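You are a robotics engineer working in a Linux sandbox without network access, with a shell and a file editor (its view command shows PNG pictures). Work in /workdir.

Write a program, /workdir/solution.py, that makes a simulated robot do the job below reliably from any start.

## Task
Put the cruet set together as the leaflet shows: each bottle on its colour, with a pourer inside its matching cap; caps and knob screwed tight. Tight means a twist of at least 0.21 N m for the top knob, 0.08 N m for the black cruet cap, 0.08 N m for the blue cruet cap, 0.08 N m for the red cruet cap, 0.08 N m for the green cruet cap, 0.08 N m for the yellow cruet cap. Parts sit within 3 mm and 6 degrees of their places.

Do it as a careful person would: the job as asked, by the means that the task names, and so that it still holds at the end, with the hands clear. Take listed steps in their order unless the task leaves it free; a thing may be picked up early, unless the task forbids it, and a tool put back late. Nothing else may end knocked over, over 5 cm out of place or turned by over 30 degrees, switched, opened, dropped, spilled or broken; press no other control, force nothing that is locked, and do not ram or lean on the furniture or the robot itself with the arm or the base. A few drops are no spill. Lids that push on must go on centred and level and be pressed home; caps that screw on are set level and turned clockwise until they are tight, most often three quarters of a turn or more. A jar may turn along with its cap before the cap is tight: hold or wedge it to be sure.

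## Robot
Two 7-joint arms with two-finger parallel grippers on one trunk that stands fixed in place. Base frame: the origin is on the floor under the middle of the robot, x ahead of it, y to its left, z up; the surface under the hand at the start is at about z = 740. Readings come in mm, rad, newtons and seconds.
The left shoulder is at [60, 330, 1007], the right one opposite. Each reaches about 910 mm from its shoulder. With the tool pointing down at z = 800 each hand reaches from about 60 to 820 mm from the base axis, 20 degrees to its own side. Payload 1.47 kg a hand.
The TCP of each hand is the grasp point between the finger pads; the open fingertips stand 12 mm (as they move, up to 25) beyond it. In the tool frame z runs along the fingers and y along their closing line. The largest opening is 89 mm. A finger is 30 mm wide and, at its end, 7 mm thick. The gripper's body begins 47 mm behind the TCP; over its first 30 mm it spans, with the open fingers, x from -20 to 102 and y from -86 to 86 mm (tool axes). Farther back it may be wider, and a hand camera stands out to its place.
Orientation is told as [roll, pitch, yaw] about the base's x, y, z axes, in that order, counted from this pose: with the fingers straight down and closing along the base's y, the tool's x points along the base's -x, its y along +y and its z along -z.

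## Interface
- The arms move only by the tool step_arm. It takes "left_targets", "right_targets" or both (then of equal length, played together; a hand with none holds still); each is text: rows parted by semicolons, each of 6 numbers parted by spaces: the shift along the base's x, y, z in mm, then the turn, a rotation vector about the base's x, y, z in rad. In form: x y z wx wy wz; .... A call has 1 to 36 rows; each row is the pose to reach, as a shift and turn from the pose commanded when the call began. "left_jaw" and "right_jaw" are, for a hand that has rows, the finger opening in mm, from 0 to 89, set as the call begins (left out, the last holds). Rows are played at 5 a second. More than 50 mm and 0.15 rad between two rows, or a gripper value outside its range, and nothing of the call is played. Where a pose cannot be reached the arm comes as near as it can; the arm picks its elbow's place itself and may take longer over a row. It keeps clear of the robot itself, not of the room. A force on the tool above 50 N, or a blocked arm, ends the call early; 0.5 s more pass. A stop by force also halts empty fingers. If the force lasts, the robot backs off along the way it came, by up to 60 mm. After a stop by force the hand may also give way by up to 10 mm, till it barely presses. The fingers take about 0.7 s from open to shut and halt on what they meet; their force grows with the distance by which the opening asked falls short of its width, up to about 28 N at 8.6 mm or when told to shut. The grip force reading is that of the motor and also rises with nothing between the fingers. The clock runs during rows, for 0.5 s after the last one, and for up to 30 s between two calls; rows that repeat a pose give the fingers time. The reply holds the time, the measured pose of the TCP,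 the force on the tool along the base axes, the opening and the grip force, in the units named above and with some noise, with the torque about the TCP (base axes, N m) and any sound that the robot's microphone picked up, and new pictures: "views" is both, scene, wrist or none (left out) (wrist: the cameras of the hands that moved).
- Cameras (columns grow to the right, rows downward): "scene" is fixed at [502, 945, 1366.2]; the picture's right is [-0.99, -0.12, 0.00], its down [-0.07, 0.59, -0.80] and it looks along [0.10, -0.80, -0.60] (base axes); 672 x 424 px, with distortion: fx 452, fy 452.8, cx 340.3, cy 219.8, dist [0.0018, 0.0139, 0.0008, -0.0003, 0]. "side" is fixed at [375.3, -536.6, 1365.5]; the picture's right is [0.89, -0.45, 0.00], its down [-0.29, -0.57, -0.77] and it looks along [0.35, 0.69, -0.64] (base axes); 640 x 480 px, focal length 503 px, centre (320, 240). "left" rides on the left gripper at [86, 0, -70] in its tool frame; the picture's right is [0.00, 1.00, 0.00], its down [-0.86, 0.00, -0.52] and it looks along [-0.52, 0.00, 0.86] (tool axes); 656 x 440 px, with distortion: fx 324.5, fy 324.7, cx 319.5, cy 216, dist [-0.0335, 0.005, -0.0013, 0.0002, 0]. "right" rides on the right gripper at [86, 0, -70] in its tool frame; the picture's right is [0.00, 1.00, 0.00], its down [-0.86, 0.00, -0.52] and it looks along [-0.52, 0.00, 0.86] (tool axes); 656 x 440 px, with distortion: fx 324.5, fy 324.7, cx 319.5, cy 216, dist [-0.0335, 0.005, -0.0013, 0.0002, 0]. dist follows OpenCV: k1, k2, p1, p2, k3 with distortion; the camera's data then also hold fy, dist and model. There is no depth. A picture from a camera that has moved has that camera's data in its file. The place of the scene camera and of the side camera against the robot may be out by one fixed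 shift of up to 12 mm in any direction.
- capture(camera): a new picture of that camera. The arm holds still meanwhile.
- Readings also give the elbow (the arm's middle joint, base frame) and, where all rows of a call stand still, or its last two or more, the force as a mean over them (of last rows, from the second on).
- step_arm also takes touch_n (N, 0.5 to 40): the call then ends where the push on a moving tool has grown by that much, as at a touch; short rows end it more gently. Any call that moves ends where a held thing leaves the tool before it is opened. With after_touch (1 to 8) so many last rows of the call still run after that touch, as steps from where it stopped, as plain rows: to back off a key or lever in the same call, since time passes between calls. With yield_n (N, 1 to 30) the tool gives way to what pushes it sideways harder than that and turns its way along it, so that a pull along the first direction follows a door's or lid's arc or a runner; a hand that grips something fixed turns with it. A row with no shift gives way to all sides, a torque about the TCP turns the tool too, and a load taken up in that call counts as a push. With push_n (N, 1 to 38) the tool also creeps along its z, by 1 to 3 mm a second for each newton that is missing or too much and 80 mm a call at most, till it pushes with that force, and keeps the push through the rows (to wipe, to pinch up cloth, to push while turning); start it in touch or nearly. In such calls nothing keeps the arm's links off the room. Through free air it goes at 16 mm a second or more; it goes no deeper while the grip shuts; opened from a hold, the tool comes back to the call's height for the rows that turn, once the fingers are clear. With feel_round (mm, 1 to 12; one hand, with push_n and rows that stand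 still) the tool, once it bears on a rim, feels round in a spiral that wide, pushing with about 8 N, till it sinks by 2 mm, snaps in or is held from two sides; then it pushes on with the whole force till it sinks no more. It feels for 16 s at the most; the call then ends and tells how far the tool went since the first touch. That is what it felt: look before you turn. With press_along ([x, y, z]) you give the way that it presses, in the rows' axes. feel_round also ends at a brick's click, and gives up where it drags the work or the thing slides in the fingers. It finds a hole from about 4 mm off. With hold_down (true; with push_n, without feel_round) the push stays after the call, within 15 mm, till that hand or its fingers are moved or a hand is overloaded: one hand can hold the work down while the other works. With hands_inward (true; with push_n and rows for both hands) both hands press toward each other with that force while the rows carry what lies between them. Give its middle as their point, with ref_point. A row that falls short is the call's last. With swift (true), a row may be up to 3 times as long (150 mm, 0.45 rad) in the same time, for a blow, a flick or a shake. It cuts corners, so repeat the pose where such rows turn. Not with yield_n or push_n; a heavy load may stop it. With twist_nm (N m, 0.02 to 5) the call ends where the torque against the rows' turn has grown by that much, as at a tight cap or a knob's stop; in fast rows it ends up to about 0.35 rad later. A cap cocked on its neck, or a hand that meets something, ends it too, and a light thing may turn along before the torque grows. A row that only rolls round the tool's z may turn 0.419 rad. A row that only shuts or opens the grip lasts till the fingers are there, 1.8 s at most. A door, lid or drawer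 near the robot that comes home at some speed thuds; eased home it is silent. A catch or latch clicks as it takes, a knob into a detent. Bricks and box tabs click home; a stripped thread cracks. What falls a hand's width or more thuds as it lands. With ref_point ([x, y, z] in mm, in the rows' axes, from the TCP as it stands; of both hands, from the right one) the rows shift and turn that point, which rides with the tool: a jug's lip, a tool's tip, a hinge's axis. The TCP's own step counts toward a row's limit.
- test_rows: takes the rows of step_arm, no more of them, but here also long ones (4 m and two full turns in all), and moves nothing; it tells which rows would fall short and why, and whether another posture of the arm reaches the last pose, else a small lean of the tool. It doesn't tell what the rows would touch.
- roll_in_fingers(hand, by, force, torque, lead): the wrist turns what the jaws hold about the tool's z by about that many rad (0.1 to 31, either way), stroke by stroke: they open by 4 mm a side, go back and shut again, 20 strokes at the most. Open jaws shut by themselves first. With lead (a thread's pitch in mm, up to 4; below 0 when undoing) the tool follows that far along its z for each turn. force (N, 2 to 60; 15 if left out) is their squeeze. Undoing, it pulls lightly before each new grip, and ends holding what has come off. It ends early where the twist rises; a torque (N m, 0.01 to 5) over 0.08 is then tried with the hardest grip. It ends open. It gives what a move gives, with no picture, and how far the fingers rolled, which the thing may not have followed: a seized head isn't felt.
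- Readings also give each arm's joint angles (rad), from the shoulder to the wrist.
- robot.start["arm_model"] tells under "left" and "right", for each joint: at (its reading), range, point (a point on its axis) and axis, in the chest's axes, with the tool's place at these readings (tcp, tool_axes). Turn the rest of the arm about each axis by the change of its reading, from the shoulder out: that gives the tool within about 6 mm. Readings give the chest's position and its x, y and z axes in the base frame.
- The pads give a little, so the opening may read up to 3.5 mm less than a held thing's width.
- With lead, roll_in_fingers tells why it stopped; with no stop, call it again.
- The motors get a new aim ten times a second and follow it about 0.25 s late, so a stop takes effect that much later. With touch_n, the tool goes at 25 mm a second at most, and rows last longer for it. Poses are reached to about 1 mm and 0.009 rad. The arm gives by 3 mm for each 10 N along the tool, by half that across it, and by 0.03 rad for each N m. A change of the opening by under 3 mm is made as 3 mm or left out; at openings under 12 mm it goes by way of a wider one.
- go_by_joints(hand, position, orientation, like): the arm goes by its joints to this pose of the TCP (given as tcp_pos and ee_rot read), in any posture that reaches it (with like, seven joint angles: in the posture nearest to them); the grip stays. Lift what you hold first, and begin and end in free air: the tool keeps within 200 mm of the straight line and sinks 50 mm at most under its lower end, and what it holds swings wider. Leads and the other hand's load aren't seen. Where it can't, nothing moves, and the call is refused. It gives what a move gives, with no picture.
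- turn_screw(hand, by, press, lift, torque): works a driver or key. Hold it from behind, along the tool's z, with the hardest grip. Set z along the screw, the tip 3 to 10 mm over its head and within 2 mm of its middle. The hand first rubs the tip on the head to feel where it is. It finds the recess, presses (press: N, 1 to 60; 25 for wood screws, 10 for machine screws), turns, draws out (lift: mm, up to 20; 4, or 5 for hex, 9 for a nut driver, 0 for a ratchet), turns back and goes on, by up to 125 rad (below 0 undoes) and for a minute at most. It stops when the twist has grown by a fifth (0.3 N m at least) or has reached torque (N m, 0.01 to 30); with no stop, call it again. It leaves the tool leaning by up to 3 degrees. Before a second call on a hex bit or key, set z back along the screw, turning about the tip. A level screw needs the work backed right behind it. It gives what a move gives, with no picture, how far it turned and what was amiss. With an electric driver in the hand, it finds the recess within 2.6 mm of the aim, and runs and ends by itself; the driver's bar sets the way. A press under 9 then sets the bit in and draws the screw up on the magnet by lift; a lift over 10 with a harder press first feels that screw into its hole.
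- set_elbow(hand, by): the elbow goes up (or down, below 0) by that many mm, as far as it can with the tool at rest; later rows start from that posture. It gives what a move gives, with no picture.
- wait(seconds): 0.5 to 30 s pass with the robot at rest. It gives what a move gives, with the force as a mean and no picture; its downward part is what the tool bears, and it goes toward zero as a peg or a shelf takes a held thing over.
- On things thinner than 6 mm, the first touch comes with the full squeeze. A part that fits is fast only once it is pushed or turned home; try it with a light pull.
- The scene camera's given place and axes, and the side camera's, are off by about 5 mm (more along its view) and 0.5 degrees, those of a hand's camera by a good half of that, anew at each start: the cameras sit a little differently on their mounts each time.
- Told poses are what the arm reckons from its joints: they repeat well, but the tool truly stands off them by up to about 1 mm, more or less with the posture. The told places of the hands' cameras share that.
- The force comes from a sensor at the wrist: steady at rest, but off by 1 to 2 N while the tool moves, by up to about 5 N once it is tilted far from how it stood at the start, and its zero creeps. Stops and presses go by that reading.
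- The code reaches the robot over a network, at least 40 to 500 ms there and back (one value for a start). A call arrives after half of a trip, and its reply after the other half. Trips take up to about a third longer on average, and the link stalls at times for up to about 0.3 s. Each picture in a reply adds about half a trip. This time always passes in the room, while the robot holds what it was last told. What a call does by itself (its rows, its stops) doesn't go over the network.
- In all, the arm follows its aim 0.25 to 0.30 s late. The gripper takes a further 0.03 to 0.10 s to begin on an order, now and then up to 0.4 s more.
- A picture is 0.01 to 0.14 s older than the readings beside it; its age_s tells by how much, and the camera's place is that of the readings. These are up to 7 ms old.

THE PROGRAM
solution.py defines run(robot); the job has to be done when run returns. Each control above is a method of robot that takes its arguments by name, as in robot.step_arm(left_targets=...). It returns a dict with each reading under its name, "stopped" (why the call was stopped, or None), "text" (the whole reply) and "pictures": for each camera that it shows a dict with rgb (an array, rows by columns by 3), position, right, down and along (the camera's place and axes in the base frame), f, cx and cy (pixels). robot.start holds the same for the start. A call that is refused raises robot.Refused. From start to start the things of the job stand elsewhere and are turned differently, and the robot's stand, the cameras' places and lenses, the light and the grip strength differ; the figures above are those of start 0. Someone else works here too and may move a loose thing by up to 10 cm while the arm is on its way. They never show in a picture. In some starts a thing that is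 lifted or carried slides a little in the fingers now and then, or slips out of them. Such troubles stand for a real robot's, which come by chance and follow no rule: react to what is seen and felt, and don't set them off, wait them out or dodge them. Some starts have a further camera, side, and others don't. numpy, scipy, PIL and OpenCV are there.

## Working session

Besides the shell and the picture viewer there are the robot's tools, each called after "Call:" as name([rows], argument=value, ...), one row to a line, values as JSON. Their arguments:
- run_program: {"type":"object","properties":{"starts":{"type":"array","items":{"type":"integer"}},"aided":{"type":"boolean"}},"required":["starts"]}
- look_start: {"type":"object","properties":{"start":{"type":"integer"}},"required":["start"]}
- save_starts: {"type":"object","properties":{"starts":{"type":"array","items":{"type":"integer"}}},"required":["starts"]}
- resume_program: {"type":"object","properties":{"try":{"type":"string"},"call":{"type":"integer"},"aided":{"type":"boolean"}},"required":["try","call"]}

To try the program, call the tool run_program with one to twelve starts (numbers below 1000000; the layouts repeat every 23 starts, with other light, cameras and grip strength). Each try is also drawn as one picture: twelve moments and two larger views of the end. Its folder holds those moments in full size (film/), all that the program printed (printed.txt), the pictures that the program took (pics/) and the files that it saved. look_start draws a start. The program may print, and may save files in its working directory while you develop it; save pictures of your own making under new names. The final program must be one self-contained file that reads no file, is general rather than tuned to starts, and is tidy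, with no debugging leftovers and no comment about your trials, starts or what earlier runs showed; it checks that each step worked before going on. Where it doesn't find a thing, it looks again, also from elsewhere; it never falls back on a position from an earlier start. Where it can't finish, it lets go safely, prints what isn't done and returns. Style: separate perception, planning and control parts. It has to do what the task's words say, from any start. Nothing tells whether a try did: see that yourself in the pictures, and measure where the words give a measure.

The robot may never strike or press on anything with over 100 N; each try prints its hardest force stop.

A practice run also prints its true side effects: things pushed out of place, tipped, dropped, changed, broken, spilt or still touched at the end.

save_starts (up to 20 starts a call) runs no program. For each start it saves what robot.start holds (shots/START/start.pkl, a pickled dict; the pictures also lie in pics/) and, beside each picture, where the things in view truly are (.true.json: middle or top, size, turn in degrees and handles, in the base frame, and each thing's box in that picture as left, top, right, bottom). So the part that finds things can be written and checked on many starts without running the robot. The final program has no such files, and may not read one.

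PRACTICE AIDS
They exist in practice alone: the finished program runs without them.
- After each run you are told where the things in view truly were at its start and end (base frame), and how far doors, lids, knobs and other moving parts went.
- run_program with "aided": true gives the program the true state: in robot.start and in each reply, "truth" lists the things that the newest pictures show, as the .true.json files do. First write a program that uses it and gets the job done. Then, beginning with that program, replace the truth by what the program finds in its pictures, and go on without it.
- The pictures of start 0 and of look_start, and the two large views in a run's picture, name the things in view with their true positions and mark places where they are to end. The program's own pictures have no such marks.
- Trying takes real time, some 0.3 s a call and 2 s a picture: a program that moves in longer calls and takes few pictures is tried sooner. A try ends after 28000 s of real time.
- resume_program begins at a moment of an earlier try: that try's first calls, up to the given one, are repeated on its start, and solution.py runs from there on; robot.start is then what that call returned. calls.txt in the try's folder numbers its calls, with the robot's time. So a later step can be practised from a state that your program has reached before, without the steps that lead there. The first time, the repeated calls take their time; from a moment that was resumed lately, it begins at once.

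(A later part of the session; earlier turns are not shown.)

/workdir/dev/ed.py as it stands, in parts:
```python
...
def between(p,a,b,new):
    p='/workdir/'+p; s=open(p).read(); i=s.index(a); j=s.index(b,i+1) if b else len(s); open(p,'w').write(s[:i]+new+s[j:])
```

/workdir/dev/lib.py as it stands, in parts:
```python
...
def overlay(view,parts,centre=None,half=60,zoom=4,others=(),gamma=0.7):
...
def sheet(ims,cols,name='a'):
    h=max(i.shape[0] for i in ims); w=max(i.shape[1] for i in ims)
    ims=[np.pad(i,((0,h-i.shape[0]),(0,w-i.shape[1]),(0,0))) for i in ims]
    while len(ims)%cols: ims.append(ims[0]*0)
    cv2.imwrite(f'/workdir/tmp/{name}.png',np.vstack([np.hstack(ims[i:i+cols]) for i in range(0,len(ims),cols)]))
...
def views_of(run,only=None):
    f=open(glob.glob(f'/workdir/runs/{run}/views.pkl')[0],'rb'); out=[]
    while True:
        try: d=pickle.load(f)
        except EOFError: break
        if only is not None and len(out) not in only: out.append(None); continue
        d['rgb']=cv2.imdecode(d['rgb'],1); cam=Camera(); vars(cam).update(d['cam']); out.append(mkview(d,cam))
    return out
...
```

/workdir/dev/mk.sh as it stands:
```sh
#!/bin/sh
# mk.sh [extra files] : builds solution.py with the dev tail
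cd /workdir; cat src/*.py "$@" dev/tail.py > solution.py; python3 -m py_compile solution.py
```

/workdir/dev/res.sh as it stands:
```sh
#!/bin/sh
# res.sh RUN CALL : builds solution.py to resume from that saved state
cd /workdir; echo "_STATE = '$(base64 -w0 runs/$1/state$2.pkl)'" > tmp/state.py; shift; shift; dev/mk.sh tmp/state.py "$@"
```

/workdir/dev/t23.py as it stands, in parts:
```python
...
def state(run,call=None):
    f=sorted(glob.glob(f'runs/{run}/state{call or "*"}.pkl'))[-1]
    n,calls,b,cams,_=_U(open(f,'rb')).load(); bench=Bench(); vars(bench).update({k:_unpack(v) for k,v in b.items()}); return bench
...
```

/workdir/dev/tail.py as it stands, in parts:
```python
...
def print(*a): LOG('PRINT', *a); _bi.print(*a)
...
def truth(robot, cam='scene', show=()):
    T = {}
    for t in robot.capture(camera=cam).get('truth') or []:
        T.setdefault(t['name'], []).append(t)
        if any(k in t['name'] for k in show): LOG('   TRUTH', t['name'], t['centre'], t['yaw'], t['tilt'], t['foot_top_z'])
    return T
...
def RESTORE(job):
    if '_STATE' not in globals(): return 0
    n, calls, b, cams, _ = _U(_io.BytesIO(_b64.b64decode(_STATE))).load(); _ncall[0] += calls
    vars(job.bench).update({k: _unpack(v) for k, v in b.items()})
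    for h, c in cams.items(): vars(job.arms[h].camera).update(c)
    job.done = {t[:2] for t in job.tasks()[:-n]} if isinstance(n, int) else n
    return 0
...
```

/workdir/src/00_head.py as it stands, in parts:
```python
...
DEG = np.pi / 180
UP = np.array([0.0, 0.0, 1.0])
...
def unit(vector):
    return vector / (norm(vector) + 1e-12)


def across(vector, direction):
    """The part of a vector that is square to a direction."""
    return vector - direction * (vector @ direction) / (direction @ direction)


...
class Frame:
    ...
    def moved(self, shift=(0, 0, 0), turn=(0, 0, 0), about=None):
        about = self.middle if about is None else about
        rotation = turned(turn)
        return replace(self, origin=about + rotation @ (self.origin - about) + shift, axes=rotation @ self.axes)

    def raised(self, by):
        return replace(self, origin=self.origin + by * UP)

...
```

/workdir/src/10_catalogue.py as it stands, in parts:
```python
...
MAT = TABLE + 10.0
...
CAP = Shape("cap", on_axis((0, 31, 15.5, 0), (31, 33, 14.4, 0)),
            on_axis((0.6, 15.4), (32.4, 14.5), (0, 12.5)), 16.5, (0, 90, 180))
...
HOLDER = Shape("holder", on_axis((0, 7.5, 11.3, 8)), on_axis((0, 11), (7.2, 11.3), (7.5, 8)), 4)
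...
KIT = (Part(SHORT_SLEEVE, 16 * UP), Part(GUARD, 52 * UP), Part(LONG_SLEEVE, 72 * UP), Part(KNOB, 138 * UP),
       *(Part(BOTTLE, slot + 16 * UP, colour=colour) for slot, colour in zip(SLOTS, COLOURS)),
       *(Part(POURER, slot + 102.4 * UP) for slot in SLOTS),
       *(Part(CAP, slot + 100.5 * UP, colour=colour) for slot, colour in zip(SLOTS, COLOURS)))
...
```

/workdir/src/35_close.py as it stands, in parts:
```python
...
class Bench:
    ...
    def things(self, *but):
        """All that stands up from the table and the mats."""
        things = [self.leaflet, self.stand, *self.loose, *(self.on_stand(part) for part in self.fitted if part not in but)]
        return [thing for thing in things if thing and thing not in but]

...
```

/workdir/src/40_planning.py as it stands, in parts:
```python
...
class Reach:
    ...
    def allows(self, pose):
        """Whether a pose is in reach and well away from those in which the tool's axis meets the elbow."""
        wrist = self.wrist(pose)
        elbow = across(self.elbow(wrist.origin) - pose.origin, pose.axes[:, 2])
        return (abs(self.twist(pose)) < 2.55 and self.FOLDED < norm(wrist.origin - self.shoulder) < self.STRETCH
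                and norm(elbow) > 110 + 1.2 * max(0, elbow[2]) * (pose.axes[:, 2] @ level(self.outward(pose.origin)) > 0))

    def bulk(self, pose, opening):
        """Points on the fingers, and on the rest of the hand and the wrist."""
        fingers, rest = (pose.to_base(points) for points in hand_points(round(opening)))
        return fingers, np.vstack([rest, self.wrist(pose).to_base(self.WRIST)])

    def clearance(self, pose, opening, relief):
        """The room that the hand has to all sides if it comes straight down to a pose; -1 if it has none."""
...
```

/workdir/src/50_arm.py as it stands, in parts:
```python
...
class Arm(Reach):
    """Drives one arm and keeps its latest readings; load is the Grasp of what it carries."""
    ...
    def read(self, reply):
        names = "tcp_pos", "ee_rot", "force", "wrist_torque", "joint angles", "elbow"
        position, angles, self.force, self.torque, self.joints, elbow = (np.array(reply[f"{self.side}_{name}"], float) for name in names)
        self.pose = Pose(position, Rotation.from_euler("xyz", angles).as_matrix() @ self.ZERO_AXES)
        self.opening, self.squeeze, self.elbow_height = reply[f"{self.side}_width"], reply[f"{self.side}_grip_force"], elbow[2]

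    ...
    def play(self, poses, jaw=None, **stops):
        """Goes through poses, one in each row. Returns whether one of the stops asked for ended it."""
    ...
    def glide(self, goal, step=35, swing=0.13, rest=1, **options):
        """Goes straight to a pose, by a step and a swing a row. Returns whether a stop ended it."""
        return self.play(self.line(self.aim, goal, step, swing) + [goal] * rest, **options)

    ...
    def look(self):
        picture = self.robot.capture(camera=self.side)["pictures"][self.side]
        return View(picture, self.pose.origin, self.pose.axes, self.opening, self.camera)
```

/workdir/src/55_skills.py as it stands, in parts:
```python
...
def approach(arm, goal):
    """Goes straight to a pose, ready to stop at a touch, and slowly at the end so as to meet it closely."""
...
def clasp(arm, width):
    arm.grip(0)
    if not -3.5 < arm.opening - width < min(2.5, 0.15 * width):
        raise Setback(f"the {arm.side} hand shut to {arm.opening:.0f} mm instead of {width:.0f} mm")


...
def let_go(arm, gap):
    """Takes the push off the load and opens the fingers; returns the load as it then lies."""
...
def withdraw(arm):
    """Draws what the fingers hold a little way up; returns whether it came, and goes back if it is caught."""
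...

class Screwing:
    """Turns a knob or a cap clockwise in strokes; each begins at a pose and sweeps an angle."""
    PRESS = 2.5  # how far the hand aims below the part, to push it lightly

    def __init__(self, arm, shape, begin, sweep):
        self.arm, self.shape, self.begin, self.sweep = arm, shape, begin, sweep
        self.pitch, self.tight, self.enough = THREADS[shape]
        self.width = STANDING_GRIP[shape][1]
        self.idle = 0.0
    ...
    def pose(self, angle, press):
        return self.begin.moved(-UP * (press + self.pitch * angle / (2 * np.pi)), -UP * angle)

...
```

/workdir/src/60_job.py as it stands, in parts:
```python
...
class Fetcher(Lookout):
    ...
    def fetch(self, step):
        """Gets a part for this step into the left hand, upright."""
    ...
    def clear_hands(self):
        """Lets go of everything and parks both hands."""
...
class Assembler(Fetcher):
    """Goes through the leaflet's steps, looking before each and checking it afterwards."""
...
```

```bash
cd /workdir; ls runs | tail -8; cat runs/028*/log.txt | tail -50 | cut -c1-220; echo; tail -60 runs/029*/log.txt | cut -c1-200 | grep -v test
```

```text
026_start74
026_start75
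026_start78
026_start79
026_start80
027_start79
028_start79
029_start79
[46 88]   . test every row is in reach
[47 91]   . l 10 jaw=43 [555.3, -18.5, 822.3] [0.002, 0.0, 2.487] F [0.1, -0.4, -0.1] T [0.06, 0.01, 0.0] w 42.9 q -0.0 0.8 0.8 1.6 -0.7 1.1 0.3 
[48 94]   . l 6 touch_n=4 [555.5, -18.9, 787.0] [0.002, 0.002, 2.487] F [-0.1, 0.1, 0.1] T [-0.01, -0.02, -0.01] w 42.9 q -0.0 0.9 0.8 1.6 -0.7 1.0 0.4 
[49 95]   . l 1 jaw=0 [555.3, -19.2, 787.1] [0.004, 0.002, 2.486] F [-0.4, -1.0, 0.1] T [0.01, 0.03, -0.03] w 30.3 q -0.0 0.9 0.8 1.6 -0.7 1.0 0.4 
[50 95]   . view 0
[51 97]   . l 5  [554.7, -20.0, 787.0] [-0.038, -0.002, 2.487] F [-1.1, -0.8, -0.3] T [-0.12, 0.02, 0.03] w 30.3 q 0.0 0.9 0.8 1.6 -0.7 1.0 0.4 
[52 99]   . l 5  [553.7, -20.9, 787.1] [-0.075, 0.002, 2.485] F [0.7, -1.0, -3.3] T [-0.16, 0.07, 0.08] w 30.7 q 0.0 0.8 0.8 1.6 -0.8 1.0 0.4 
[53 101]   . l 5  [553.1, -21.6, 787.5] [-0.112, -0.003, 2.492] F [-0.9, 2.2, -2.7] T [-0.21, 0.24, 0.11] w 30.7 q 0.1 0.8 0.8 1.6 -0.8 1.0 0.5 
[54 102]   . l 5  [552.8, -22.5, 787.5] [-0.145, -0.002, 2.489] F [-0.5, 2.7, -2.6] T [-0.28, 0.31, 0.0] w 31.1 q 0.1 0.8 0.7 1.6 -0.8 1.0 0.5 
[55 104]   . l 5  [552.2, -23.4, 788.0] [-0.187, -0.005, 2.489] F [0.2, 3.3, -2.3] T [-0.33, 0.26, 0.16] w 31.1 q 0.1 0.8 0.7 1.6 -0.8 1.1 0.5 
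[56 106]   . l 5  [551.4, -24.3, 788.6] [-0.227, -0.004, 2.487] F [0.7, 3.6, -2.6] T [-0.37, 0.28, 0.13] w 31.4 q 0.2 0.8 0.7 1.6 -0.8 1.1 0.5 
[57 107]   . l 4  [550.6, -25.2, 788.8] [-0.269, -0.002, 2.489] F [0.8, 3.8, -2.3] T [-0.36, 0.22, 0.14] w 31.8 q 0.2 0.8 0.7 1.6 -0.9 1.1 0.6 
[58 109]   . l 5  [549.1, -27.0, 789.3] [-0.316, -0.002, 2.491] F [0.6, 3.0, -5.1] T [-0.17, 0.06, 0.14] w 31.8 q 0.2 0.8 0.7 1.6 -0.9 1.1 0.6 
[59 110]   . l 5  [547.6, -28.9, 790.1] [-0.356, 0.002, 2.487] F [-1.3, 2.6, -4.3] T [-0.16, 0.05, 0.04] w 31.4 q 0.3 0.8 0.6 1.6 -0.9 1.1 0.6 
[60 112]   . l 4  [546.3, -30.5, 790.5] [-0.397, -0.005, 2.487] F [-1.4, 2.5, -2.9] T [-0.02, 0.18, 0.03] w 31.4 q 0.3 0.8 0.6 1.5 -0.9 1.2 0.6 
[61 112]   . view 1
[62 114]   . l 6  [546.1, -32.0, 794.9] [-0.401, 0.002, 2.487] F [-0.3, -1.3, 0.1] T [0.0, -0.08, -0.03] w 30.3 q 0.3 0.8 0.6 1.5 -0.9 1.2 0.6 
[63 115]   . l 6  [545.9, -31.0, 796.8] [-0.4, -0.002, 2.487] F [-2.1, -1.1, -0.5] T [-0.06, -0.03, -0.03] w 30.3 q 0.3 0.8 0.6 1.5 -0.9 1.2 0.6 
[64 118]   . l 6  [546.3, -30.4, 799.0] [-0.403, 0.0, 2.487] F [-0.5, 0.2, -1.0] T [0.02, -0.09, -0.03] w 30.3 q 0.3 0.8 0.6 1.5 -0.9 1.2 0.6 
[65 120]   . l 6  [546.2, -30.3, 802.1] [-0.403, 0.0, 2.487] F [-0.5, 0.0, -1.1] T [0.04, -0.08, -0.03] w 30.3 q 0.3 0.8 0.6 1.5 -0.9 1.2 0.6 
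[66 120]   . view 2
[67 124]   . l 15  [547.1, -31.9, 797.5] [-0.405, 0.0, 2.489] F [-3.0, 2.8, 10.8] T [0.13, 0.05, -0.02] w 30.3 q 0.3 0.8 0.6 1.5 -0.9 1.2 0.6 
[67 124] END cpu 0

[73 150]   . view 3
[74 152]   . r 6 jaw=89 [658.6, -121.2, 949.3] [0.0, 0.572, -2.812] F [-0.2, -0.3, 0.5] T [0.03, 0.0, 0.0] w 88.8 q 0.2 0.3 0.2 2.0 -0.1 0.3 0.1 
[75 152]   . view 4
[76 154]   . r 6 jaw=89 [641.0, 3.4, 949.6] [-0.002, 0.578, -2.622] F [-0.5, -0.1, 0.3] T [0.01, -0.05, -0.03] w 88.8 q 0.3 0.4 0.2 1.9 -0.2 0.3 0.1 
[77 154]   . view 5
[78 157]   . r 8 jaw=89 [448.9, 1.7, 947.9] [-0.002, 0.628, -2.442] F [-0.1, -0.2, 0.3] T [0.03, 0.0, 0.0] w 88.8 q 0.4 -0.1 0.4 2.5 0.2 0.1 -0.1 
[79 157]   . view 6
[80 159]   . r 6 jaw=89 [445.0, -123.4, 948.2] [-0.002, 0.626, -2.649] F [-0.3, -0.1, 0.4] T [0.0, 0.0, -0.01] w 88.8 q 0.3 -0.4 0.2 2.8 0.3 0.1 -0.2 
[81 159]   . view 7
[82 162]   . r 15  [329.7, -520.2, 970.6] [-0.003, -0.004, 2.529] F [0.5, 0.1, 0.0] T [-0.01, 0.08, 0.0] w 88.8 q -0.4 -0.5 -0.2 2.5 -0.1 1.1 0.1 
[83 164]   . l 6 jaw=89 [446.8, 584.1, 950.6] [0.002, 0.628, -2.557] F [-1.1, -0.1, -1.7] T [0.1, -0.24, -0.03] w 88.8 q -0.5 -0.3 -0.2 2.7 -0.2 0.1 0.1 
[84 164]   . view 8
[85 167]   . l 8 jaw=89 [639.3, 585.9, 949.6] [0.001, 0.574, -2.726] F [-0.5, 0.3, -1.8] T [0.02, -0.18, -0.03] w 88.8 q -0.3 0.3 -0.1 2.0 0.1 0.3 -0.1 
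[86 167]   . view 9
[87 169]   . l 8 jaw=89 [635.7, 377.2, 950.1] [0.002, 0.574, -3.056] F [-0.6, 0.3, -1.9] T [-0.03, -0.22, -0.04] w 88.8 q -0.1 0.1 0.0 2.2 -0.0 0.2 0.0 
[88 169]   . view 10
[89 171]   . l 8 jaw=89 [637.0, 168.6, 949.7] [0.005, 0.576, 2.871] F [-0.7, 0.0, -1.8] T [-0.04, -0.24, 0.02] w 88.8 q 0.1 0.2 0.2 2.2 -0.1 0.3 0.1 
[90 171]   . view 11
[91 174]   . l 8 jaw=89 [443.4, 170.7, 947.5] [0.002, 0.628, 2.747] F [-0.4, -0.4, -1.6] T [-0.01, -0.19, 0.04] w 88.8 q 0.2 -0.5 0.2 2.8 0.4 0.2 -0.3 
[92 174]   . view 12
[93 176]   . l 8 jaw=89 [441.5, 376.8, 947.7] [-0.006, 0.626, -3.023] F [-1.0, -0.4, -1.8] T [0.07, -0.28, 0.02] w 88.8 q -0.2 -0.6 0.1 2.9 0.2 0.2 -0.2 
[94 176]   . view 13
[94 176] SURVEY stand(491.6,290.7,740.0 t0 h-109.1 s0.91) 19 19 guard(642.6,656.8,750.6 t0 h55.4 s0.80) yellow bottle(611.5,125.7,750.1 t0 h0.0 s0.84) green bottle(536.7,55.6,750.4 t0 h0.0 s0.82) blue
[96 203]   . l 16 jaw=89 [523.9, -28.8, 945.2] [0.002, 0.002, -2.981] F [0.2, 0.0, -0.1] T [0.01, 0.02, -0.01] w 88.8 q -0.0 0.6 0.9 1.6 -0.4 1.2 1.1 
[97 207]   . l 4 touch_n=4 [523.3, -28.9, 852.1] [0.002, 0.002, -2.981] F [-0.2, -0.2, -0.2] T [0.03, -0.03, -0.01] w 88.8 q 0.0 0.7 0.8 1.7 -0.5 1.0 1.2 
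[98 207]   . view 14
[99 210]   . l 7 jaw=89 [495.9, -50.8, 852.0] [-0.002, -0.002, 2.487] F [-0.1, 0.0, -0.3] T [0.0, -0.01, -0.01] w 88.8 q -0.0 0.7 1.0 1.7 -0.7 1.1 0.5 
[100 210]   . view 15
[100 210] INSPECT blue cap(551.7,-24.3,752.2 t1 h0.0 s0.91) -> blue cap(551.9,-23.7,750.8 t1 h0.2 s0.81)
[101 211]   . l 1 by=35.3 [495.5, -50.7, 852.4] [0.0, 0.0, 2.489] F [-0.5, -0.2, -0.2] T [0.02, -0.06, -0.01] w 88.8 q 0.4 0.5 0.4 1.7 -0.3 1.0 0.2 
[102 211] GRASP left 7.3 43 [551.8 -23.3 795.2  -0.7   0.   -0. ] final
[103 214]   . l 9 jaw=43 [552.1, -23.0, 822.7] [0.0, 0.0, 2.489] F [0.1, 0.1, 0.0] T [0.0, 0.01, -0.01] w 42.9 q 0.3 0.6 0.4 1.6 -0.3 0.9 0.1 
[104 216]   . l 6 touch_n=4 [551.9, -23.1, 795.3] [-0.002, 0.0, 2.489] F [-0.2, 0.3, -0.2] T [-0.05, -0.03, -0.01] w 42.9 q 0.3 0.7 0.4 1.6 -0.3 0.9 0.2 
[105 217]   . l 1 jaw=0 [551.5, -23.6, 795.3] [0.0, 0.0, 2.487] F [-1.0, -0.6, 0.1] T [-0.07, -0.02, -0.03] w 30.3 q 0.3 0.7 0.4 1.6 -0.3 0.9 0.1 
[106 219]   . l 4  [551.8, -23.0, 801.5] [0.005, -0.003, 2.491] F [-0.7, 0.1, -8.6] T [-0.14, 0.22, 0.1] w 30.3 q 0.3 0.7 0.4 1.6 -0.3 0.9 0.1 
[107 220]   . l 4  [551.3, -23.4, 795.3] [-0.003, 0.0, 2.484] F [-0.9, -1.0, -7.5] T [0.06, -0.06, 0.01] w 30.3 q 0.3 0.7 0.4 1.6 -0.3 0.9 0.1 
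[108 222]   . l 1 jaw=38.3 [551.6, -23.5, 795.7] [-0.002, 0.0, 2.482] F [-0.1, -0.5, -0.3] T [0.08, -0.01, -0.01] w 38.5 q 0.3 0.7 0.4 1.6 -0.3 0.9 0.1 
[109 223]   . l 6 touch_n=4 [551.6, -23.2, 787.9] [-0.002, -0.002, 2.482] F [0.2, -0.1, 0.1] T [0.01, 0.03, -0.01] w 38.5 q 0.3 0.7 0.4 1.6 -0.3 0.9 0.1 
[110 224]   . l 1 jaw=0 [551.4, -23.4, 788.0] [-0.002, 0.0, 2.482] F [-0.1, -0.5, 0.5] T [0.01, 0.04, -0.01] w 30.3 q 0.3 0.7 0.4 1.6 -0.3 0.9 0.1 
[111 229]   . l 20  [542.5, -34.2, 788.7] [-0.421, 0.001, 2.491] F [0.4, 3.0, -2.7] T [-0.42, 0.06, 0.07] w 33.3 q 0.7 0.7 0.2 1.6 -0.6 1.0 0.5 
[112 231]   . l 4  [540.9, -37.0, 798.5] [-0.424, 0.0, 2.482] F [-1.4, -0.3, -10.2] T [-0.27, 0.17, -0.06] w 31.8 q 0.7 0.7 0.2 1.6 -0.6 1.0 0.5 
[113 232]   . l 4  [541.1, -38.2, 795.1] [-0.447, 0.002, 2.485] F [-4.2, 0.5, -2.1] T [0.01, 0.02, -0.01] w 30.0 q 0.7 0.7 0.2 1.6 -0.6 1.0 0.5 
[114 237]   . l 20  [552.4, -24.4, 796.7] [-0.016, 0.006, 2.482] F [-5.6, 0.3, 6.3] T [0.12, 0.22, 0.0] w 30.0 q 0.3 0.7 0.3 1.6 -0.3 0.9 0.2 
[114 237] Traceback (most recent call last):
  File "solution.py", line 2357, in run
    try: _run(robot)
         ~~~~^^^^^^^
  File "solution.py", line 2288, in run
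    job.clear_hands(); job.survey(); job.fetch(KIT[14]); job.clear_hands()
                                     ~~~~~~~~~^^^^^^^^^
  File "solution.py", line 1977, in fetch
    if not any(map(self.take, parts)):
           ~~~^^^^^^^^^^^^^^^^^^^^^^^
  File "solution.py", line 1957, in take
    raise Setback(f"the {part.name} sat tight on the mat")
<run_path>.Setback: the blue cap sat tight on the mat

[114 237] END cpu 25
```

```bash
cd /workdir; head -40 runs/029*/log.txt | cut -c1-200 | grep -v test; cat dev/lib.py dev/t23.py; cat dev/ed.py
```

```text
[46 94]   . l 27  [330.2, 520.3, 969.8] [-0.002, -0.003, -2.531] F [0.0, -0.3, -0.3] T [0.05, -0.02, -0.01] w 88.8 q -1.0 -0.5 0.4 2.5 0.2 1.2 -0.2 
[47 96]   . l 1  [330.3, 520.2, 969.5] [0.002, 0.002, -2.527] F [0.1, -0.1, -0.4] T [0.02, 0.0, 0.0] w 88.8 q -0.4 -0.5 -0.2 2.5 -0.1 1.1 0.1 
[49 101]   . l 22 jaw=89 [538.3, -42.2, 945.5] [-0.004, -0.004, -2.189] F [0.0, 0.1, 0.0] T [-0.01, -0.01, 0.0] w 88.8 q 0.3 0.5 0.5 1.4 -0.3 1.2 1.8 
[50 106]   . l 4 touch_n=4 [538.8, -41.6, 851.0] [-0.004, -0.004, -2.19] F [0.4, -0.1, -0.3] T [0.02, 0.04, 0.0] w 88.8 q 0.3 0.6 0.5 1.6 -0.3 1.0 1.8 
[51 106]   . view 0
[52 109]   . l 13 jaw=89 [499.3, -44.8, 851.2] [-0.005, -0.004, 2.487] F [-0.1, -0.5, -0.2] T [0.08, -0.01, 0.0] w 88.8 q 0.1 0.6 0.8 1.7 -0.5 1.0 0.4 
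[53 109]   . view 1
[53 109] INSPECT blue cap(555.0,-19.0,750.6 t1 h0.1 s0.82) -> blue cap(555.0,-19.2,750.7 t1 h-0.1 s0.86)
[54 111]   . l 1 by=22.5 [498.8, -45.3, 850.7] [-0.005, -0.004, 2.487] F [-0.4, 0.1, 0.0] T [-0.02, -0.04, 0.01] w 88.8 q 0.3 0.5 0.5 1.7 -0.3 1.0 0.2 
[55 111] GRASP left 7.3 43 [555.2 -19.3 795.1  -0.7   0.   -0. ] final
[56 113]   . l 9 jaw=43 [555.2, -19.6, 823.2] [-0.001, 0.004, 2.485] F [0.1, -0.1, -0.6] T [0.02, 0.01, -0.01] w 42.9 q 0.3 0.7 0.4 1.6 -0.3 0.9 0.1 
[57 116]   . l 6 touch_n=4 [555.1, -18.9, 795.4] [-0.001, 0.002, 2.485] F [0.3, -0.3, -0.1] T [0.05, 0.03, -0.01] w 42.9 q 0.3 0.7 0.4 1.6 -0.3 0.9 0.2 
[58 117]   . l 1 jaw=0 [554.9, -19.0, 795.5] [-0.001, 0.002, 2.485] F [0.1, -0.3, 0.1] T [-0.01, 0.05, -0.03] w 30.7 q 0.3 0.7 0.4 1.6 -0.3 0.9 0.2 
[59 118]   . l 4  [555.7, -19.1, 802.9] [0.004, 0.0, 2.489] F [0.6, 0.7, -8.6] T [-0.06, 0.09, 0.04] w 30.7 q 0.3 0.7 0.4 1.6 -0.3 0.9 0.1 
[60 120]   . l 4  [555.2, -19.8, 795.7] [-0.002, 0.002, 2.486] F [0.2, -0.1, -6.4] T [0.02, 0.05, -0.02] w 30.7 q 0.3 0.7 0.4 1.6 -0.3 0.9 0.2 
[61 121]   . l 1 jaw=38.7 [555.3, -19.4, 795.6] [-0.002, 0.002, 2.486] F [-0.1, 0.0, -0.2] T [0.01, -0.03, -0.01] w 38.9 q 0.3 0.7 0.4 1.6 -0.3 0.9 0.2 
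[62 123]   . l 6 touch_n=4 [554.3, -18.5, 787.1] [-0.002, 0.002, 2.486] F [0.0, -0.2, 0.1] T [0.03, 0.0, 0.0] w 38.9 q 0.3 0.7 0.4 1.6 -0.3 0.9 0.2 
[63 124]   . l 1 jaw=0 [555.2, -19.3, 787.6] [0.0, 0.004, 2.484] F [1.4, -2.2, -0.2] T [0.01, -0.07, -0.03] w 30.3 q 0.3 0.7 0.4 1.6 -0.3 0.9 0.2 
[64 128]   . l 20  [547.6, -27.5, 790.7] [-0.429, 0.002, 2.501] F [3.6, 4.6, -1.1] T [-0.32, 0.13, 0.08] w 34.0 q 0.6 0.7 0.2 1.6 -0.6 1.0 0.5 
[65 130]   . l 4  [543.5, -32.0, 795.4] [-0.421, -0.005, 2.489] F [-1.2, 0.1, -9.6] T [-0.35, 0.28, 0.04] w 34.0 q 0.6 0.7 0.2 1.6 -0.6 1.0 0.5 
[66 131]   . l 4  [544.3, -32.2, 791.8] [-0.426, 0.0, 2.491] F [-4.2, 1.9, -2.6] T [-0.2, 0.17, 0.05] w 34.0 q 0.6 0.7 0.2 1.6 -0.6 1.0 0.5 
[67 136]   . l 20  [552.1, -24.6, 793.1] [0.005, 0.001, 2.482] F [-8.3, -4.0, 3.0] T [-0.11, 0.1, -0.02] w 30.3 q 0.3 0.7 0.4 1.6 -0.3 0.9 0.2 
[67 136] PRINT the blue cap sat tight on the mat
[68 138]   . l 1 jaw=38.3 [552.2, -24.5, 793.1] [0.009, 0.0, 2.482] F [-0.1, -0.2, -0.1] T [0.03, -0.01, -0.01] w 38.5 q 0.3 0.7 0.4 1.6 -0.3 0.9 0.1 
[69 145]   . l 30  [329.5, 520.6, 970.0] [0.0, 0.002, -2.529] F [0.2, 0.1, -0.5] T [0.01, 0.01, 0.0] w 38.5 q -0.4 -0.5 -0.2 2.5 -0.1 1.1 0.1 
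[70 148]   . r 11 jaw=89 [441.6, -245.7, 948.1] [0.0, 0.625, -2.929] F [-0.6, -0.4, 0.1] T [0.05, -0.04, 0.01] w 88.8 q 0.2 -0.6 0.1 2.9 0.1 0.2 -0.1 
[71 148]   . view 2
[72 150]   . r 9 jaw=89 [657.0, -245.1, 950.0] [-0.002, 0.574, -3.002] F [-0.2, 0.0, 0.3] T [-0.02, 0.01, -0.02] w 88.8 q 0.0 0.2 0.1 2.1 -0.0 0.3 0.0 
[73 150]   . view 3
[74 152]   . r 6 jaw=89 [658.6, -121.2, 949.3] [0.0, 0.572, -2.812] F [-0.2, -0.3, 0.5] T [0.03, 0.0, 0.0] w 88.8 q 0.2 0.3 0.2 2.0 -0.1 0.3 0.1 
[75 152]   . view 4
[76 154]   . r 6 jaw=89 [641.0, 3.4, 949.6] [-0.002, 0.578, -2.622] F [-0.5, -0.1, 0.3] T [0.01, -0.05, -0.03] w 88.8 q 0.3 0.4 0.2 1.9 -0.2 0.3 0.1 
[77 154]   . view 5
[78 157]   . r 8 jaw=89 [448.9, 1.7, 947.9] [-0.002, 0.628, -2.442] F [-0.1, -0.2, 0.3] T [0.03, 0.0, 0.0] w 88.8 q 0.4 -0.1 0.4 2.5 0.2 0.1 -0.1 
[79 157]   . view 6
[80 159]   . r 6 jaw=89 [445.0, -123.4, 948.2] [-0.002, 0.626, -2.649] F [-0.3, -0.1, 0.4] T [0.0, 0.0, -0.01] w 88.8 q 0.3 -0.4 0.2 2.8 0.3 0.1 -0.2 
[81 159]   . view 7
[82 162]   . r 15  [329.7, -520.2, 970.6] [-0.003, -0.004, 2.529] F [0.5, 0.1, 0.0] T [-0.01, 0.08, 0.0] w 88.8 q -0.4 -0.5 -0.2 2.5 -0.1 1.1 0.1 
import glob,pickle,time,sys
for _f in sorted(glob.glob('/workdir/src/*.py')): exec(compile(open(_f).read(),_f,'exec'))
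np.set_printoptions(precision=2,suppress=True,linewidth=160)
ALL=[23,24,25,26,4,5,6,7,8,9,10,11]; OLD=[0,1,2,3]
def shots(s): return pickle.load(open(f'/workdir/data/s{s}.pkl','rb'))
def mkview(d,cam): return View(d,d['tcp'],d['axes'],d['width'],cam)
def truths(S):
    T={}
    for d in S:
        for t in d['truth'] or []:
            T[(t['name'],tuple(np.round(np.array(t['centre'])/8)) if t['name']=='pourer' else 0)]=t
    out=[]
    for t in T.values():
        if not any(o['name']==t['name'] and norm(np.subtract(o['centre'],t['centre']))<4 for o in out): out.append(t)
    return out
def overlay(view,parts,centre=None,half=60,zoom=4,others=(),gamma=0.7):
    im=np.clip(view.picture['rgb']/view.camera.tint*0.7,0,1)**gamma
    im=(255*im[...,::-1]).astype(np.uint8)
    if centre is None: c=np.array([328,220.]); size=(656*zoom,440*zoom)
    else: c=view.project(np.array(centre,float)); size=(int(2*half*zoom),)*2
    M=np.array([[zoom,0,size[0]/2-zoom*c[0]],[0,zoom,size[1]/2-zoom*c[1]]])
    out=cv2.warpAffine(im,M,size,flags=cv2.INTER_CUBIC)
    for p in parts:
        pts,_=visible_edges(p,view,[o for o in others if o is not p])
        for q in view.project(pts)@M[:,:2].T+M[:,2]:
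            if 0<=q[0]<size[0]-1 and 0<=q[1]<size[1]-1: out[int(q[1]+.5-(zoom>2)*.5):int(q[1]+.5-(zoom>2)*.5)+1+(zoom>2),int(q[0]+.5-(zoom>2)*.5):int(q[0]+.5-(zoom>2)*.5)+1+(zoom>2)]=(255,0,255)
    return out
def sheet(ims,cols,name='a'):
    h=max(i.shape[0] for i in ims); w=max(i.shape[1] for i in ims)
    ims=[np.pad(i,((0,h-i.shape[0]),(0,w-i.shape[1]),(0,0))) for i in ims]
    while len(ims)%cols: ims.append(ims[0]*0)
    cv2.imwrite(f'/workdir/tmp/{name}.png',np.vstack([np.hstack(ims[i:i+cols]) for i in range(0,len(ims),cols)]))
def label(im,t): cv2.putText(im,t,(3,13),0,.45,(0,255,255),1); return im

def shape_of(t):
    n=t['name']
    for k,sh in (('stand',STAND),('guard',GUARD),('short',SHORT_SLEEVE),('long',LONG_SLEEVE),('knob',KNOB),('cap',CAP),('banded',BOTTLE),('pourer',POURER)):
        if k in n: return sh
def setup(s):
    S=shots(s); cams={}; FV=[]
    for h,i in (('left',0),('right',2)):
        cam=cams[h]=Camera()
        F=[mkview(d,cam) for d in S[i:i+2]]; find_fingers(cam,F); calibrate(F); FV+=F; cam.tint=table_tint(F[0])
    V=[mkview(d,cams[d['hand']]) for d in S if d['name']=='s']
    mats=find_mats(V); leaf=find_leaflet(V,mats); cams['fixed']=calibrate(FV,V,mats+[leaf])
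    return S,cams,V
CANDS=[]
EXTRA=[]
def DEBUG(c,*a): CANDS.extend(c); a and EXTRA.append(a)
KINDS=[(SHORT_SLEEVE,''),(GUARD,''),(LONG_SLEEVE,''),(KNOB,'')]+[(BOTTLE,c) for c in COLOURS]+[(POURER,'')]*5+[(CAP,c) for c in COLOURS]
def brief(p): return '%s(%d,%d,%d t%d %.2f)'%(p.name.replace(' sleeve','').replace(' bottle','B').replace(' cap','C').replace('pourer','P'),*p.middle.round(),round(p.tilt/DEG),p.score)
def found(s):
    SH={v.name:v for v in globals().values() if isinstance(v,(Shape,Slab))}
    F=[Part(SH[n],o,a,c) for n,o,a,c in pickle.load(open(f'/workdir/data/found{s}.pkl','rb'))]
    return F+fittings_of(F[:2])
def oblique(p,V,F,want):
    W=[v for v in V if v.sees(p.skin(),[f for f in F if f is not p and f.shape is BOTTLE]).mean()>.95] or V
    return min(W,key=lambda v:abs(np.arctan2(apart(v.eye,p.middle),300)/DEG-want))
def views_of(run,only=None):
    f=open(glob.glob(f'/workdir/runs/{run}/views.pkl')[0],'rb'); out=[]
    while True:
        try: d=pickle.load(f)
        except EOFError: break
        if only is not None and len(out) not in only: out.append(None); continue
        d['rgb']=cv2.imdecode(d['rgb'],1); cam=Camera(); vars(cam).update(d['cam']); out.append(mkview(d,cam))
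    return out
def LOG(*a): print(*a)
exec(open('dev/lib.py').read())
import io
src=open('dev/tail.py').read(); import pickle as _pk, io as _io
exec(src[src.index('_IDS ='):src.index('def SAVE')])
def state(run,call=None):
    f=sorted(glob.glob(f'runs/{run}/state{call or "*"}.pkl'))[-1]
    n,calls,b,cams,_=_U(open(f,'rb')).load(); bench=Bench(); vars(bench).update({k:_unpack(v) for k,v in b.items()}); return bench
if __name__=='__main__' and len(sys.argv)>1:
    V=views_of('024_start55')[-2:]; b=state('024_start55')
    p=[p for p in b.loose if p.kind==(BOTTLE,'green')][0]; others=b.things(p)
    F=fits_near(p.kind,p.middle,16,V,others,b.mats,1.0)
    for f in F: print(brief(f),likeness(f,V,others),edge_score(f,V,others),band_share(f,'green',V,others),[v.sees(f.skin()).mean() for v in V])
    print(edge_score(p,V,others),supports(p.middle,24,b.mats))
    sheet([overlay(v,[p],None,zoom=1) for v in V],2)
def sub(p,a,b):
    p='/workdir/'+p; s=open(p).read(); assert s.count(a)==1,(p,s.count(a),a); open(p,'w').write(s.replace(a,b))
def between(p,a,b,new):
    p='/workdir/'+p; s=open(p).read(); i=s.index(a); j=s.index(b,i+1) if b else len(s); open(p,'w').write(s[:i]+new+s[j:])
```

```bash
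cd /workdir; cat > tmp/o2.py <<'EOF'

def lever_off(arm, relief):
    load = replace(arm.load, pose=arm.load.pose.raised(-10))
    let_go(arm, 4)
    approach(arm, load.pose)
    clasp(arm, load.width)
    z = 0
    for i in range(12):
        if arm.force[2] > arm.free_force[2] - 6.5 or i == 0:
            z += 3
        arm.glide(load.pose.moved(z * UP, UP * 0.5 * (-1) ** i), 1, 0.1, rest=2)
        if z > 14: break
    arm.look()
    truth(arm.robot, 'left', ('blue cruet cap', 'mat', 'tray'))

def run(robot):
    job = Assembler(robot); RESTORE(job); b = job.bench
    try: job.fetch(KIT[14])
    except Setback as e: print(e)
EOF
dev/res.sh 027_start79 44 tmp/o2.py
```

```text
(no output)
```

Call:
resume_program(try="027_start79", call=44, aided=true)

```text
start 79: the program ran to its end; ended at 139 s after 26 calls; force stops 0; side effects: cruet cap1 is still touched; picture: runs/030_start79/film.png
truly, at the start (base frame, mm): cruet stand middle [586.0, 315.0, 815.0], turned -91.0 degrees; short sleeve middle [482.0, 680.0, 758.0], turned -138.0 degrees; long sleeve middle [473.0, 557.0, 783.0], turned -119.0 degrees; ring guard middle [648.0, 655.0, 760.0], turned 73.0 degrees; black banded cruet middle [690.0, -54.0, 798.0], turned 122.0 degrees; pourer middle [724.0, 26.0, 763.0], turned -105.0 degrees; blue banded cruet middle [515.0, 130.0, 798.0], turned -90.0 degrees; pourer middle [468.0, 83.0, 763.0], turned 176.0 degrees; red banded cruet middle [751.0, 191.0, 788.0], turned -69.0 degrees; pourer middle [475.0, -3.0, 763.0], turned 176.0 degrees; green banded cruet middle [540.0, 60.0, 798.0], turned -159.0 degrees; pourer middle [779.0, 53.0, 751.0], turned -74.0 degrees; yellow banded cruet middle [615.0, 130.0, 798.0], turned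 -90.0 degrees; pourer middle [673.0, 4.0, 763.0], turned 104.0 degrees; top knob middle [631.0, 463.0, 763.0], turned -124.0 degrees; black cruet cap middle [666.0, 96.0, 766.0], turned -93.0 degrees
truly, at the end (base frame, mm): cruet stand middle [492.0, 290.0, 815.0], turned -91.0 degrees; short sleeve middle [482.0, 680.0, 758.0], turned -138.0 degrees; long sleeve middle [473.0, 557.0, 783.0], turned -119.0 degrees; ring guard middle [648.0, 655.0, 760.0], turned 73.0 degrees; black banded cruet middle [688.0, -53.0, 798.0], turned 121.0 degrees; pourer middle [722.0, 27.0, 763.0], turned -105.0 degrees; blue banded cruet middle [514.0, 132.0, 798.0], turned -90.0 degrees; pourer middle [467.0, 85.0, 763.0], turned 176.0 degrees; red banded cruet middle [751.0, 192.0, 788.0], turned -69.0 degrees; pourer middle [473.0, -1.0, 763.0], turned 176.0 degrees; green banded cruet middle [539.0, 61.0, 798.0], turned -159.0 degrees; pourer middle [779.0, 55.0, 750.0], turned -75.0 degrees; yellow banded cruet middle [614.0, 131.0, 798.0], turned -90.0 degrees; pourer middle [671.0, 5.0, 763.0], turned 104.0 degrees; top knob middle [631.0, 463.0, 763.0], turned -124.0 degrees; black cruet cap middle [665.0, 97.0, 766.0], turned -93.0 degrees
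the blue cap sat tight on the mat
```

```bash
cd /workdir; tail -24 runs/030*/log.txt | cut -c1-150 | grep -v test
```

```text
[50 106]   . l 4 touch_n=4 [538.8, -41.6, 851.0] [-0.004, -0.004, -2.19] F [0.4, -0.1, -0.3] T [0.02, 0.04, 0.0] w 88.8 q 0.3 0.6 0.5 1.6 -0.3 1.0 1.8
[51 106]   . view 0
[52 109]   . l 13 jaw=89 [499.0, -45.4, 850.7] [-0.003, 0.003, 2.484] F [-0.4, -0.5, -0.1] T [0.07, -0.05, -0.01] w 88.8 q 0.0 0.6 0.8 1.7 -0.5 1.0 0.
[53 109]   . view 1
[53 109] INSPECT blue cap(555.0,-19.0,750.6 t1 h0.1 s0.82) -> blue cap(554.9,-19.2,750.8 t1 h0.0 s0.86)
[54 111]   . l 1 by=22.2 [498.9, -45.2, 851.0] [-0.002, 0.002, 2.485] F [0.0, 0.1, -0.2] T [-0.03, 0.02, 0.01] w 88.8 q 0.3 0.5 0.4 1.7 -0.3 0.9 0.2 
[55 111] GRASP left 7.3 43 [555.3 -19.2 795.2  -0.7   0.   -0. ] final
[56 113]   . l 9 jaw=43 [555.9, -18.7, 823.0] [-0.002, 0.002, 2.484] F [0.1, -0.1, -0.2] T [0.02, 0.01, 0.0] w 42.9 q 0.3 0.6 0.4 1.6 -0.3 0.9 0.1 
[57 116]   . l 6 touch_n=4 [554.8, -19.6, 795.1] [-0.002, 0.002, 2.484] F [0.1, -0.2, 0.0] T [0.04, 0.01, -0.01] w 42.9 q 0.3 0.7 0.4 1.6 -0.3 0.9 0.1
[58 117]   . l 1 jaw=0 [555.0, -19.4, 795.4] [-0.002, 0.002, 2.487] F [0.4, 0.6, -0.1] T [0.03, -0.02, -0.01] w 30.7 q 0.3 0.7 0.4 1.6 -0.3 0.9 0.1 
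[59 118]   . l 4  [555.4, -19.0, 801.8] [0.004, -0.004, 2.491] F [1.1, 0.8, -8.1] T [-0.02, 0.08, -0.01] w 30.3 q 0.3 0.7 0.4 1.6 -0.3 0.9 0.1 
[60 120]   . l 4  [555.1, -19.8, 795.7] [0.002, -0.003, 2.487] F [0.6, -0.1, -7.3] T [0.08, 0.05, -0.02] w 30.3 q 0.3 0.7 0.4 1.6 -0.3 0.9 0.1 
[61 121]   . l 1 jaw=38.3 [555.3, -19.8, 796.1] [0.002, -0.002, 2.487] F [0.0, 0.0, -0.2] T [0.02, 0.0, 0.0] w 38.9 q 0.3 0.7 0.4 1.6 -0.3 0.9 0.1 
[62 123]   . l 6 touch_n=4 [554.9, -18.8, 785.7] [0.002, -0.003, 2.487] F [0.3, -0.2, 0.0] T [0.03, 0.03, -0.01] w 38.9 q 0.3 0.7 0.4 1.6 -0.3 0.9 0.1
[63 124]   . l 1 jaw=0 [554.8, -19.1, 786.1] [0.002, -0.003, 2.487] F [0.1, -0.6, 0.3] T [0.0, 0.05, -0.03] w 30.3 q 0.3 0.7 0.4 1.6 -0.3 0.9 0.1 
[64 126]   . l 8  [554.2, -19.5, 786.3] [0.002, -0.005, 2.986] F [-2.5, -0.7, -4.4] T [-0.03, 0.06, -0.08] w 30.7 q 0.4 0.7 0.3 1.6 -0.2 0.9 0.6 
[65 129]   . l 13  [554.6, -19.8, 789.9] [-0.002, -0.003, 1.991] F [-0.1, -0.6, -5.2] T [0.03, 0.05, 0.05] w 30.3 q 0.3 0.7 0.4 1.6 -0.4 0.9 -0.3 
[66 133]   . l 13  [555.1, -18.8, 792.9] [-0.002, -0.002, 2.987] F [0.1, 0.6, -4.9] T [0.03, -0.06, -0.04] w 30.7 q 0.4 0.7 0.2 1.6 -0.2 0.9 0.6 
[67 136]   . l 13  [554.2, -20.0, 796.2] [0.003, 0.0, 1.988] F [-2.4, -1.1, -5.2] T [-0.02, 0.07, 0.09] w 30.7 q 0.2 0.7 0.5 1.6 -0.4 0.9 -0.3 
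[68 139]   . l 13  [555.3, -18.7, 799.1] [-0.003, -0.005, 2.986] F [0.1, 2.8, -3.5] T [0.11, -0.03, -0.11] w 30.7 q 0.4 0.7 0.3 1.6 -0.2 0.9 0.6 
[69 139]   . view 2
[70 139] PRINT the blue cap sat tight on the mat
[70 139] END cpu 1
```

```bash
cd /workdir; export OMP_NUM_THREADS=1; cat > tmp/v.py <<'EOF'
exec(open('dev/t23.py').read().split("if __name__")[0])
V=views_of('030*'); b=state('027_start79',44)
H=[p for p in b.things() if p.shape is HOLDER]
print([p.origin for p in H])
cap=[p for p in b.loose if p.kind==(CAP,'blue')][0]
sheet([overlay(V[1],H[:1],cap.origin,60,4),overlay(V[2],[],cap.origin,120,2)],2)
EOF
python3 tmp/v.py
```

```text
[]
```

View /workdir/tmp/a.png

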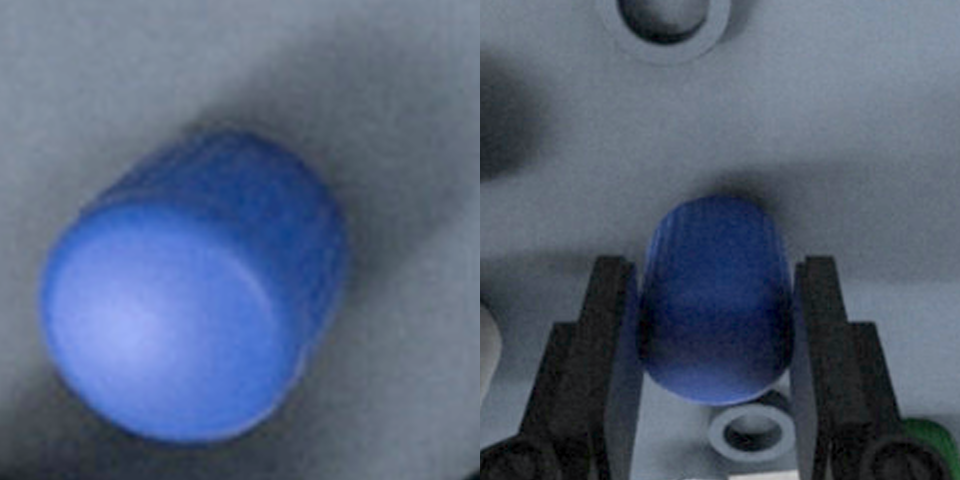

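```bash
cd /workdir; cat > tmp/e.py <<'EOF'
exec(open('/workdir/dev/ed.py').read())
between('src/55_skills.py','def lever_off','class Screwing','''def lever_off(arm, relief):
    """Frees a load that sits tight on a fitting of the mat: takes it deeper and slowly tips it over its own edge."""
    load = arm.load
    load = replace(load, pose=load.pose.raised(max(-14, MAT + 6 - arm.bulk(load.pose, load.width)[0][:, 2].min())))
    let_go(arm, 4)
    approach(arm, load.pose)
    clasp(arm, load.width)
    sides = [unit(across(sign * load.pose.axes[:, 1], UP)) for sign in (-1, 1)]
    ways = [[load.pose.moved(turn=angle * np.cross(UP, side), about=load.part.origin + side * load.width / 2)
             for angle in np.linspace(0, 25 * DEG, 108)] for side in sides]
    way = max(ways, key=lambda poses: (arm.allows(poses[-1]), arm.clearance(poses[-1], load.width, relief)))
    arm.play(way)
    if withdraw(arm):
        arm.glide(load.pose.raised(18), 4, 0.06)
        arm.load = load
    else:
        arm.play(way[::-4])


''')
EOF
python3 tmp/e.py; cat > tmp/o1.py <<'EOF'

_play = Arm.play
def _p2(s, poses, *a, **k):
    if len(poses) == 108:
        for i in range(0, 108, 12): _play(s, poses[i:i+12])
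        return False
    return _play(s, poses, *a, **k)
Arm.play = _p2
def run(robot):
    job = Assembler(robot); RESTORE(job); b = job.bench
    try: job.fetch(KIT[14])
    except Setback as e: print(e)
    job.left.look()
    job.clear_hands()
EOF
dev/res.sh 027_start79 44 tmp/o1.py
```

```text
(no output)
```

Call:
resume_program(try="027_start79", call=44, aided=true)

```text
start 79: the program ran to its end; ended at 173 s after 37 calls; force stops 0; side effects: none; picture: runs/031_start79/film.png
truly, at the start (base frame, mm): cruet stand middle [586.0, 315.0, 815.0], turned -91.0 degrees; short sleeve middle [482.0, 680.0, 758.0], turned -138.0 degrees; long sleeve middle [473.0, 557.0, 783.0], turned -119.0 degrees; ring guard middle [648.0, 655.0, 760.0], turned 73.0 degrees; black banded cruet middle [690.0, -54.0, 798.0], turned 122.0 degrees; pourer middle [724.0, 26.0, 763.0], turned -105.0 degrees; blue banded cruet middle [515.0, 130.0, 798.0], turned -90.0 degrees; pourer middle [468.0, 83.0, 763.0], turned 176.0 degrees; red banded cruet middle [751.0, 191.0, 788.0], turned -69.0 degrees; pourer middle [475.0, -3.0, 763.0], turned 176.0 degrees; green banded cruet middle [540.0, 60.0, 798.0], turned -159.0 degrees; pourer middle [779.0, 53.0, 751.0], turned -74.0 degrees; yellow banded cruet middle [615.0, 130.0, 798.0], turned -90.0 degrees; pourer middle [673.0, 4.0, 763.0], turned 104.0 degrees; top knob middle [631.0, 463.0, 763.0], turned -124.0 degrees; black cruet cap middle [666.0, 96.0, 766.0], turned -93.0 degrees
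truly, at the end (base frame, mm): cruet stand middle [492.0, 290.0, 815.0], turned -91.0 degrees; short sleeve middle [482.0, 680.0, 758.0], turned -138.0 degrees; long sleeve middle [473.0, 557.0, 783.0], turned -119.0 degrees; ring guard middle [648.0, 655.0, 760.0], turned 73.0 degrees; black banded cruet middle [690.0, -54.0, 798.0], turned 122.0 degrees; pourer middle [724.0, 26.0, 763.0], turned -105.0 degrees; blue banded cruet middle [515.0, 130.0, 798.0], turned -90.0 degrees; pourer middle [468.0, 83.0, 763.0], turned 176.0 degrees; red banded cruet middle [751.0, 191.0, 788.0], turned -69.0 degrees; pourer middle [475.0, -3.0, 763.0], turned 176.0 degrees; green banded cruet middle [540.0, 60.0, 798.0], turned -159.0 degrees; pourer middle [779.0, 55.0, 750.0], turned -75.0 degrees; yellow banded cruet middle [615.0, 130.0, 798.0], turned -90.0 degrees; pourer middle [673.0, 4.0, 763.0], turned 104.0 degrees; top knob middle [631.0, 463.0, 763.0], turned -124.0 degrees; black cruet cap middle [666.0, 96.0, 766.0], turned -93.0 degrees
the blue cap sat tight on the mat
```

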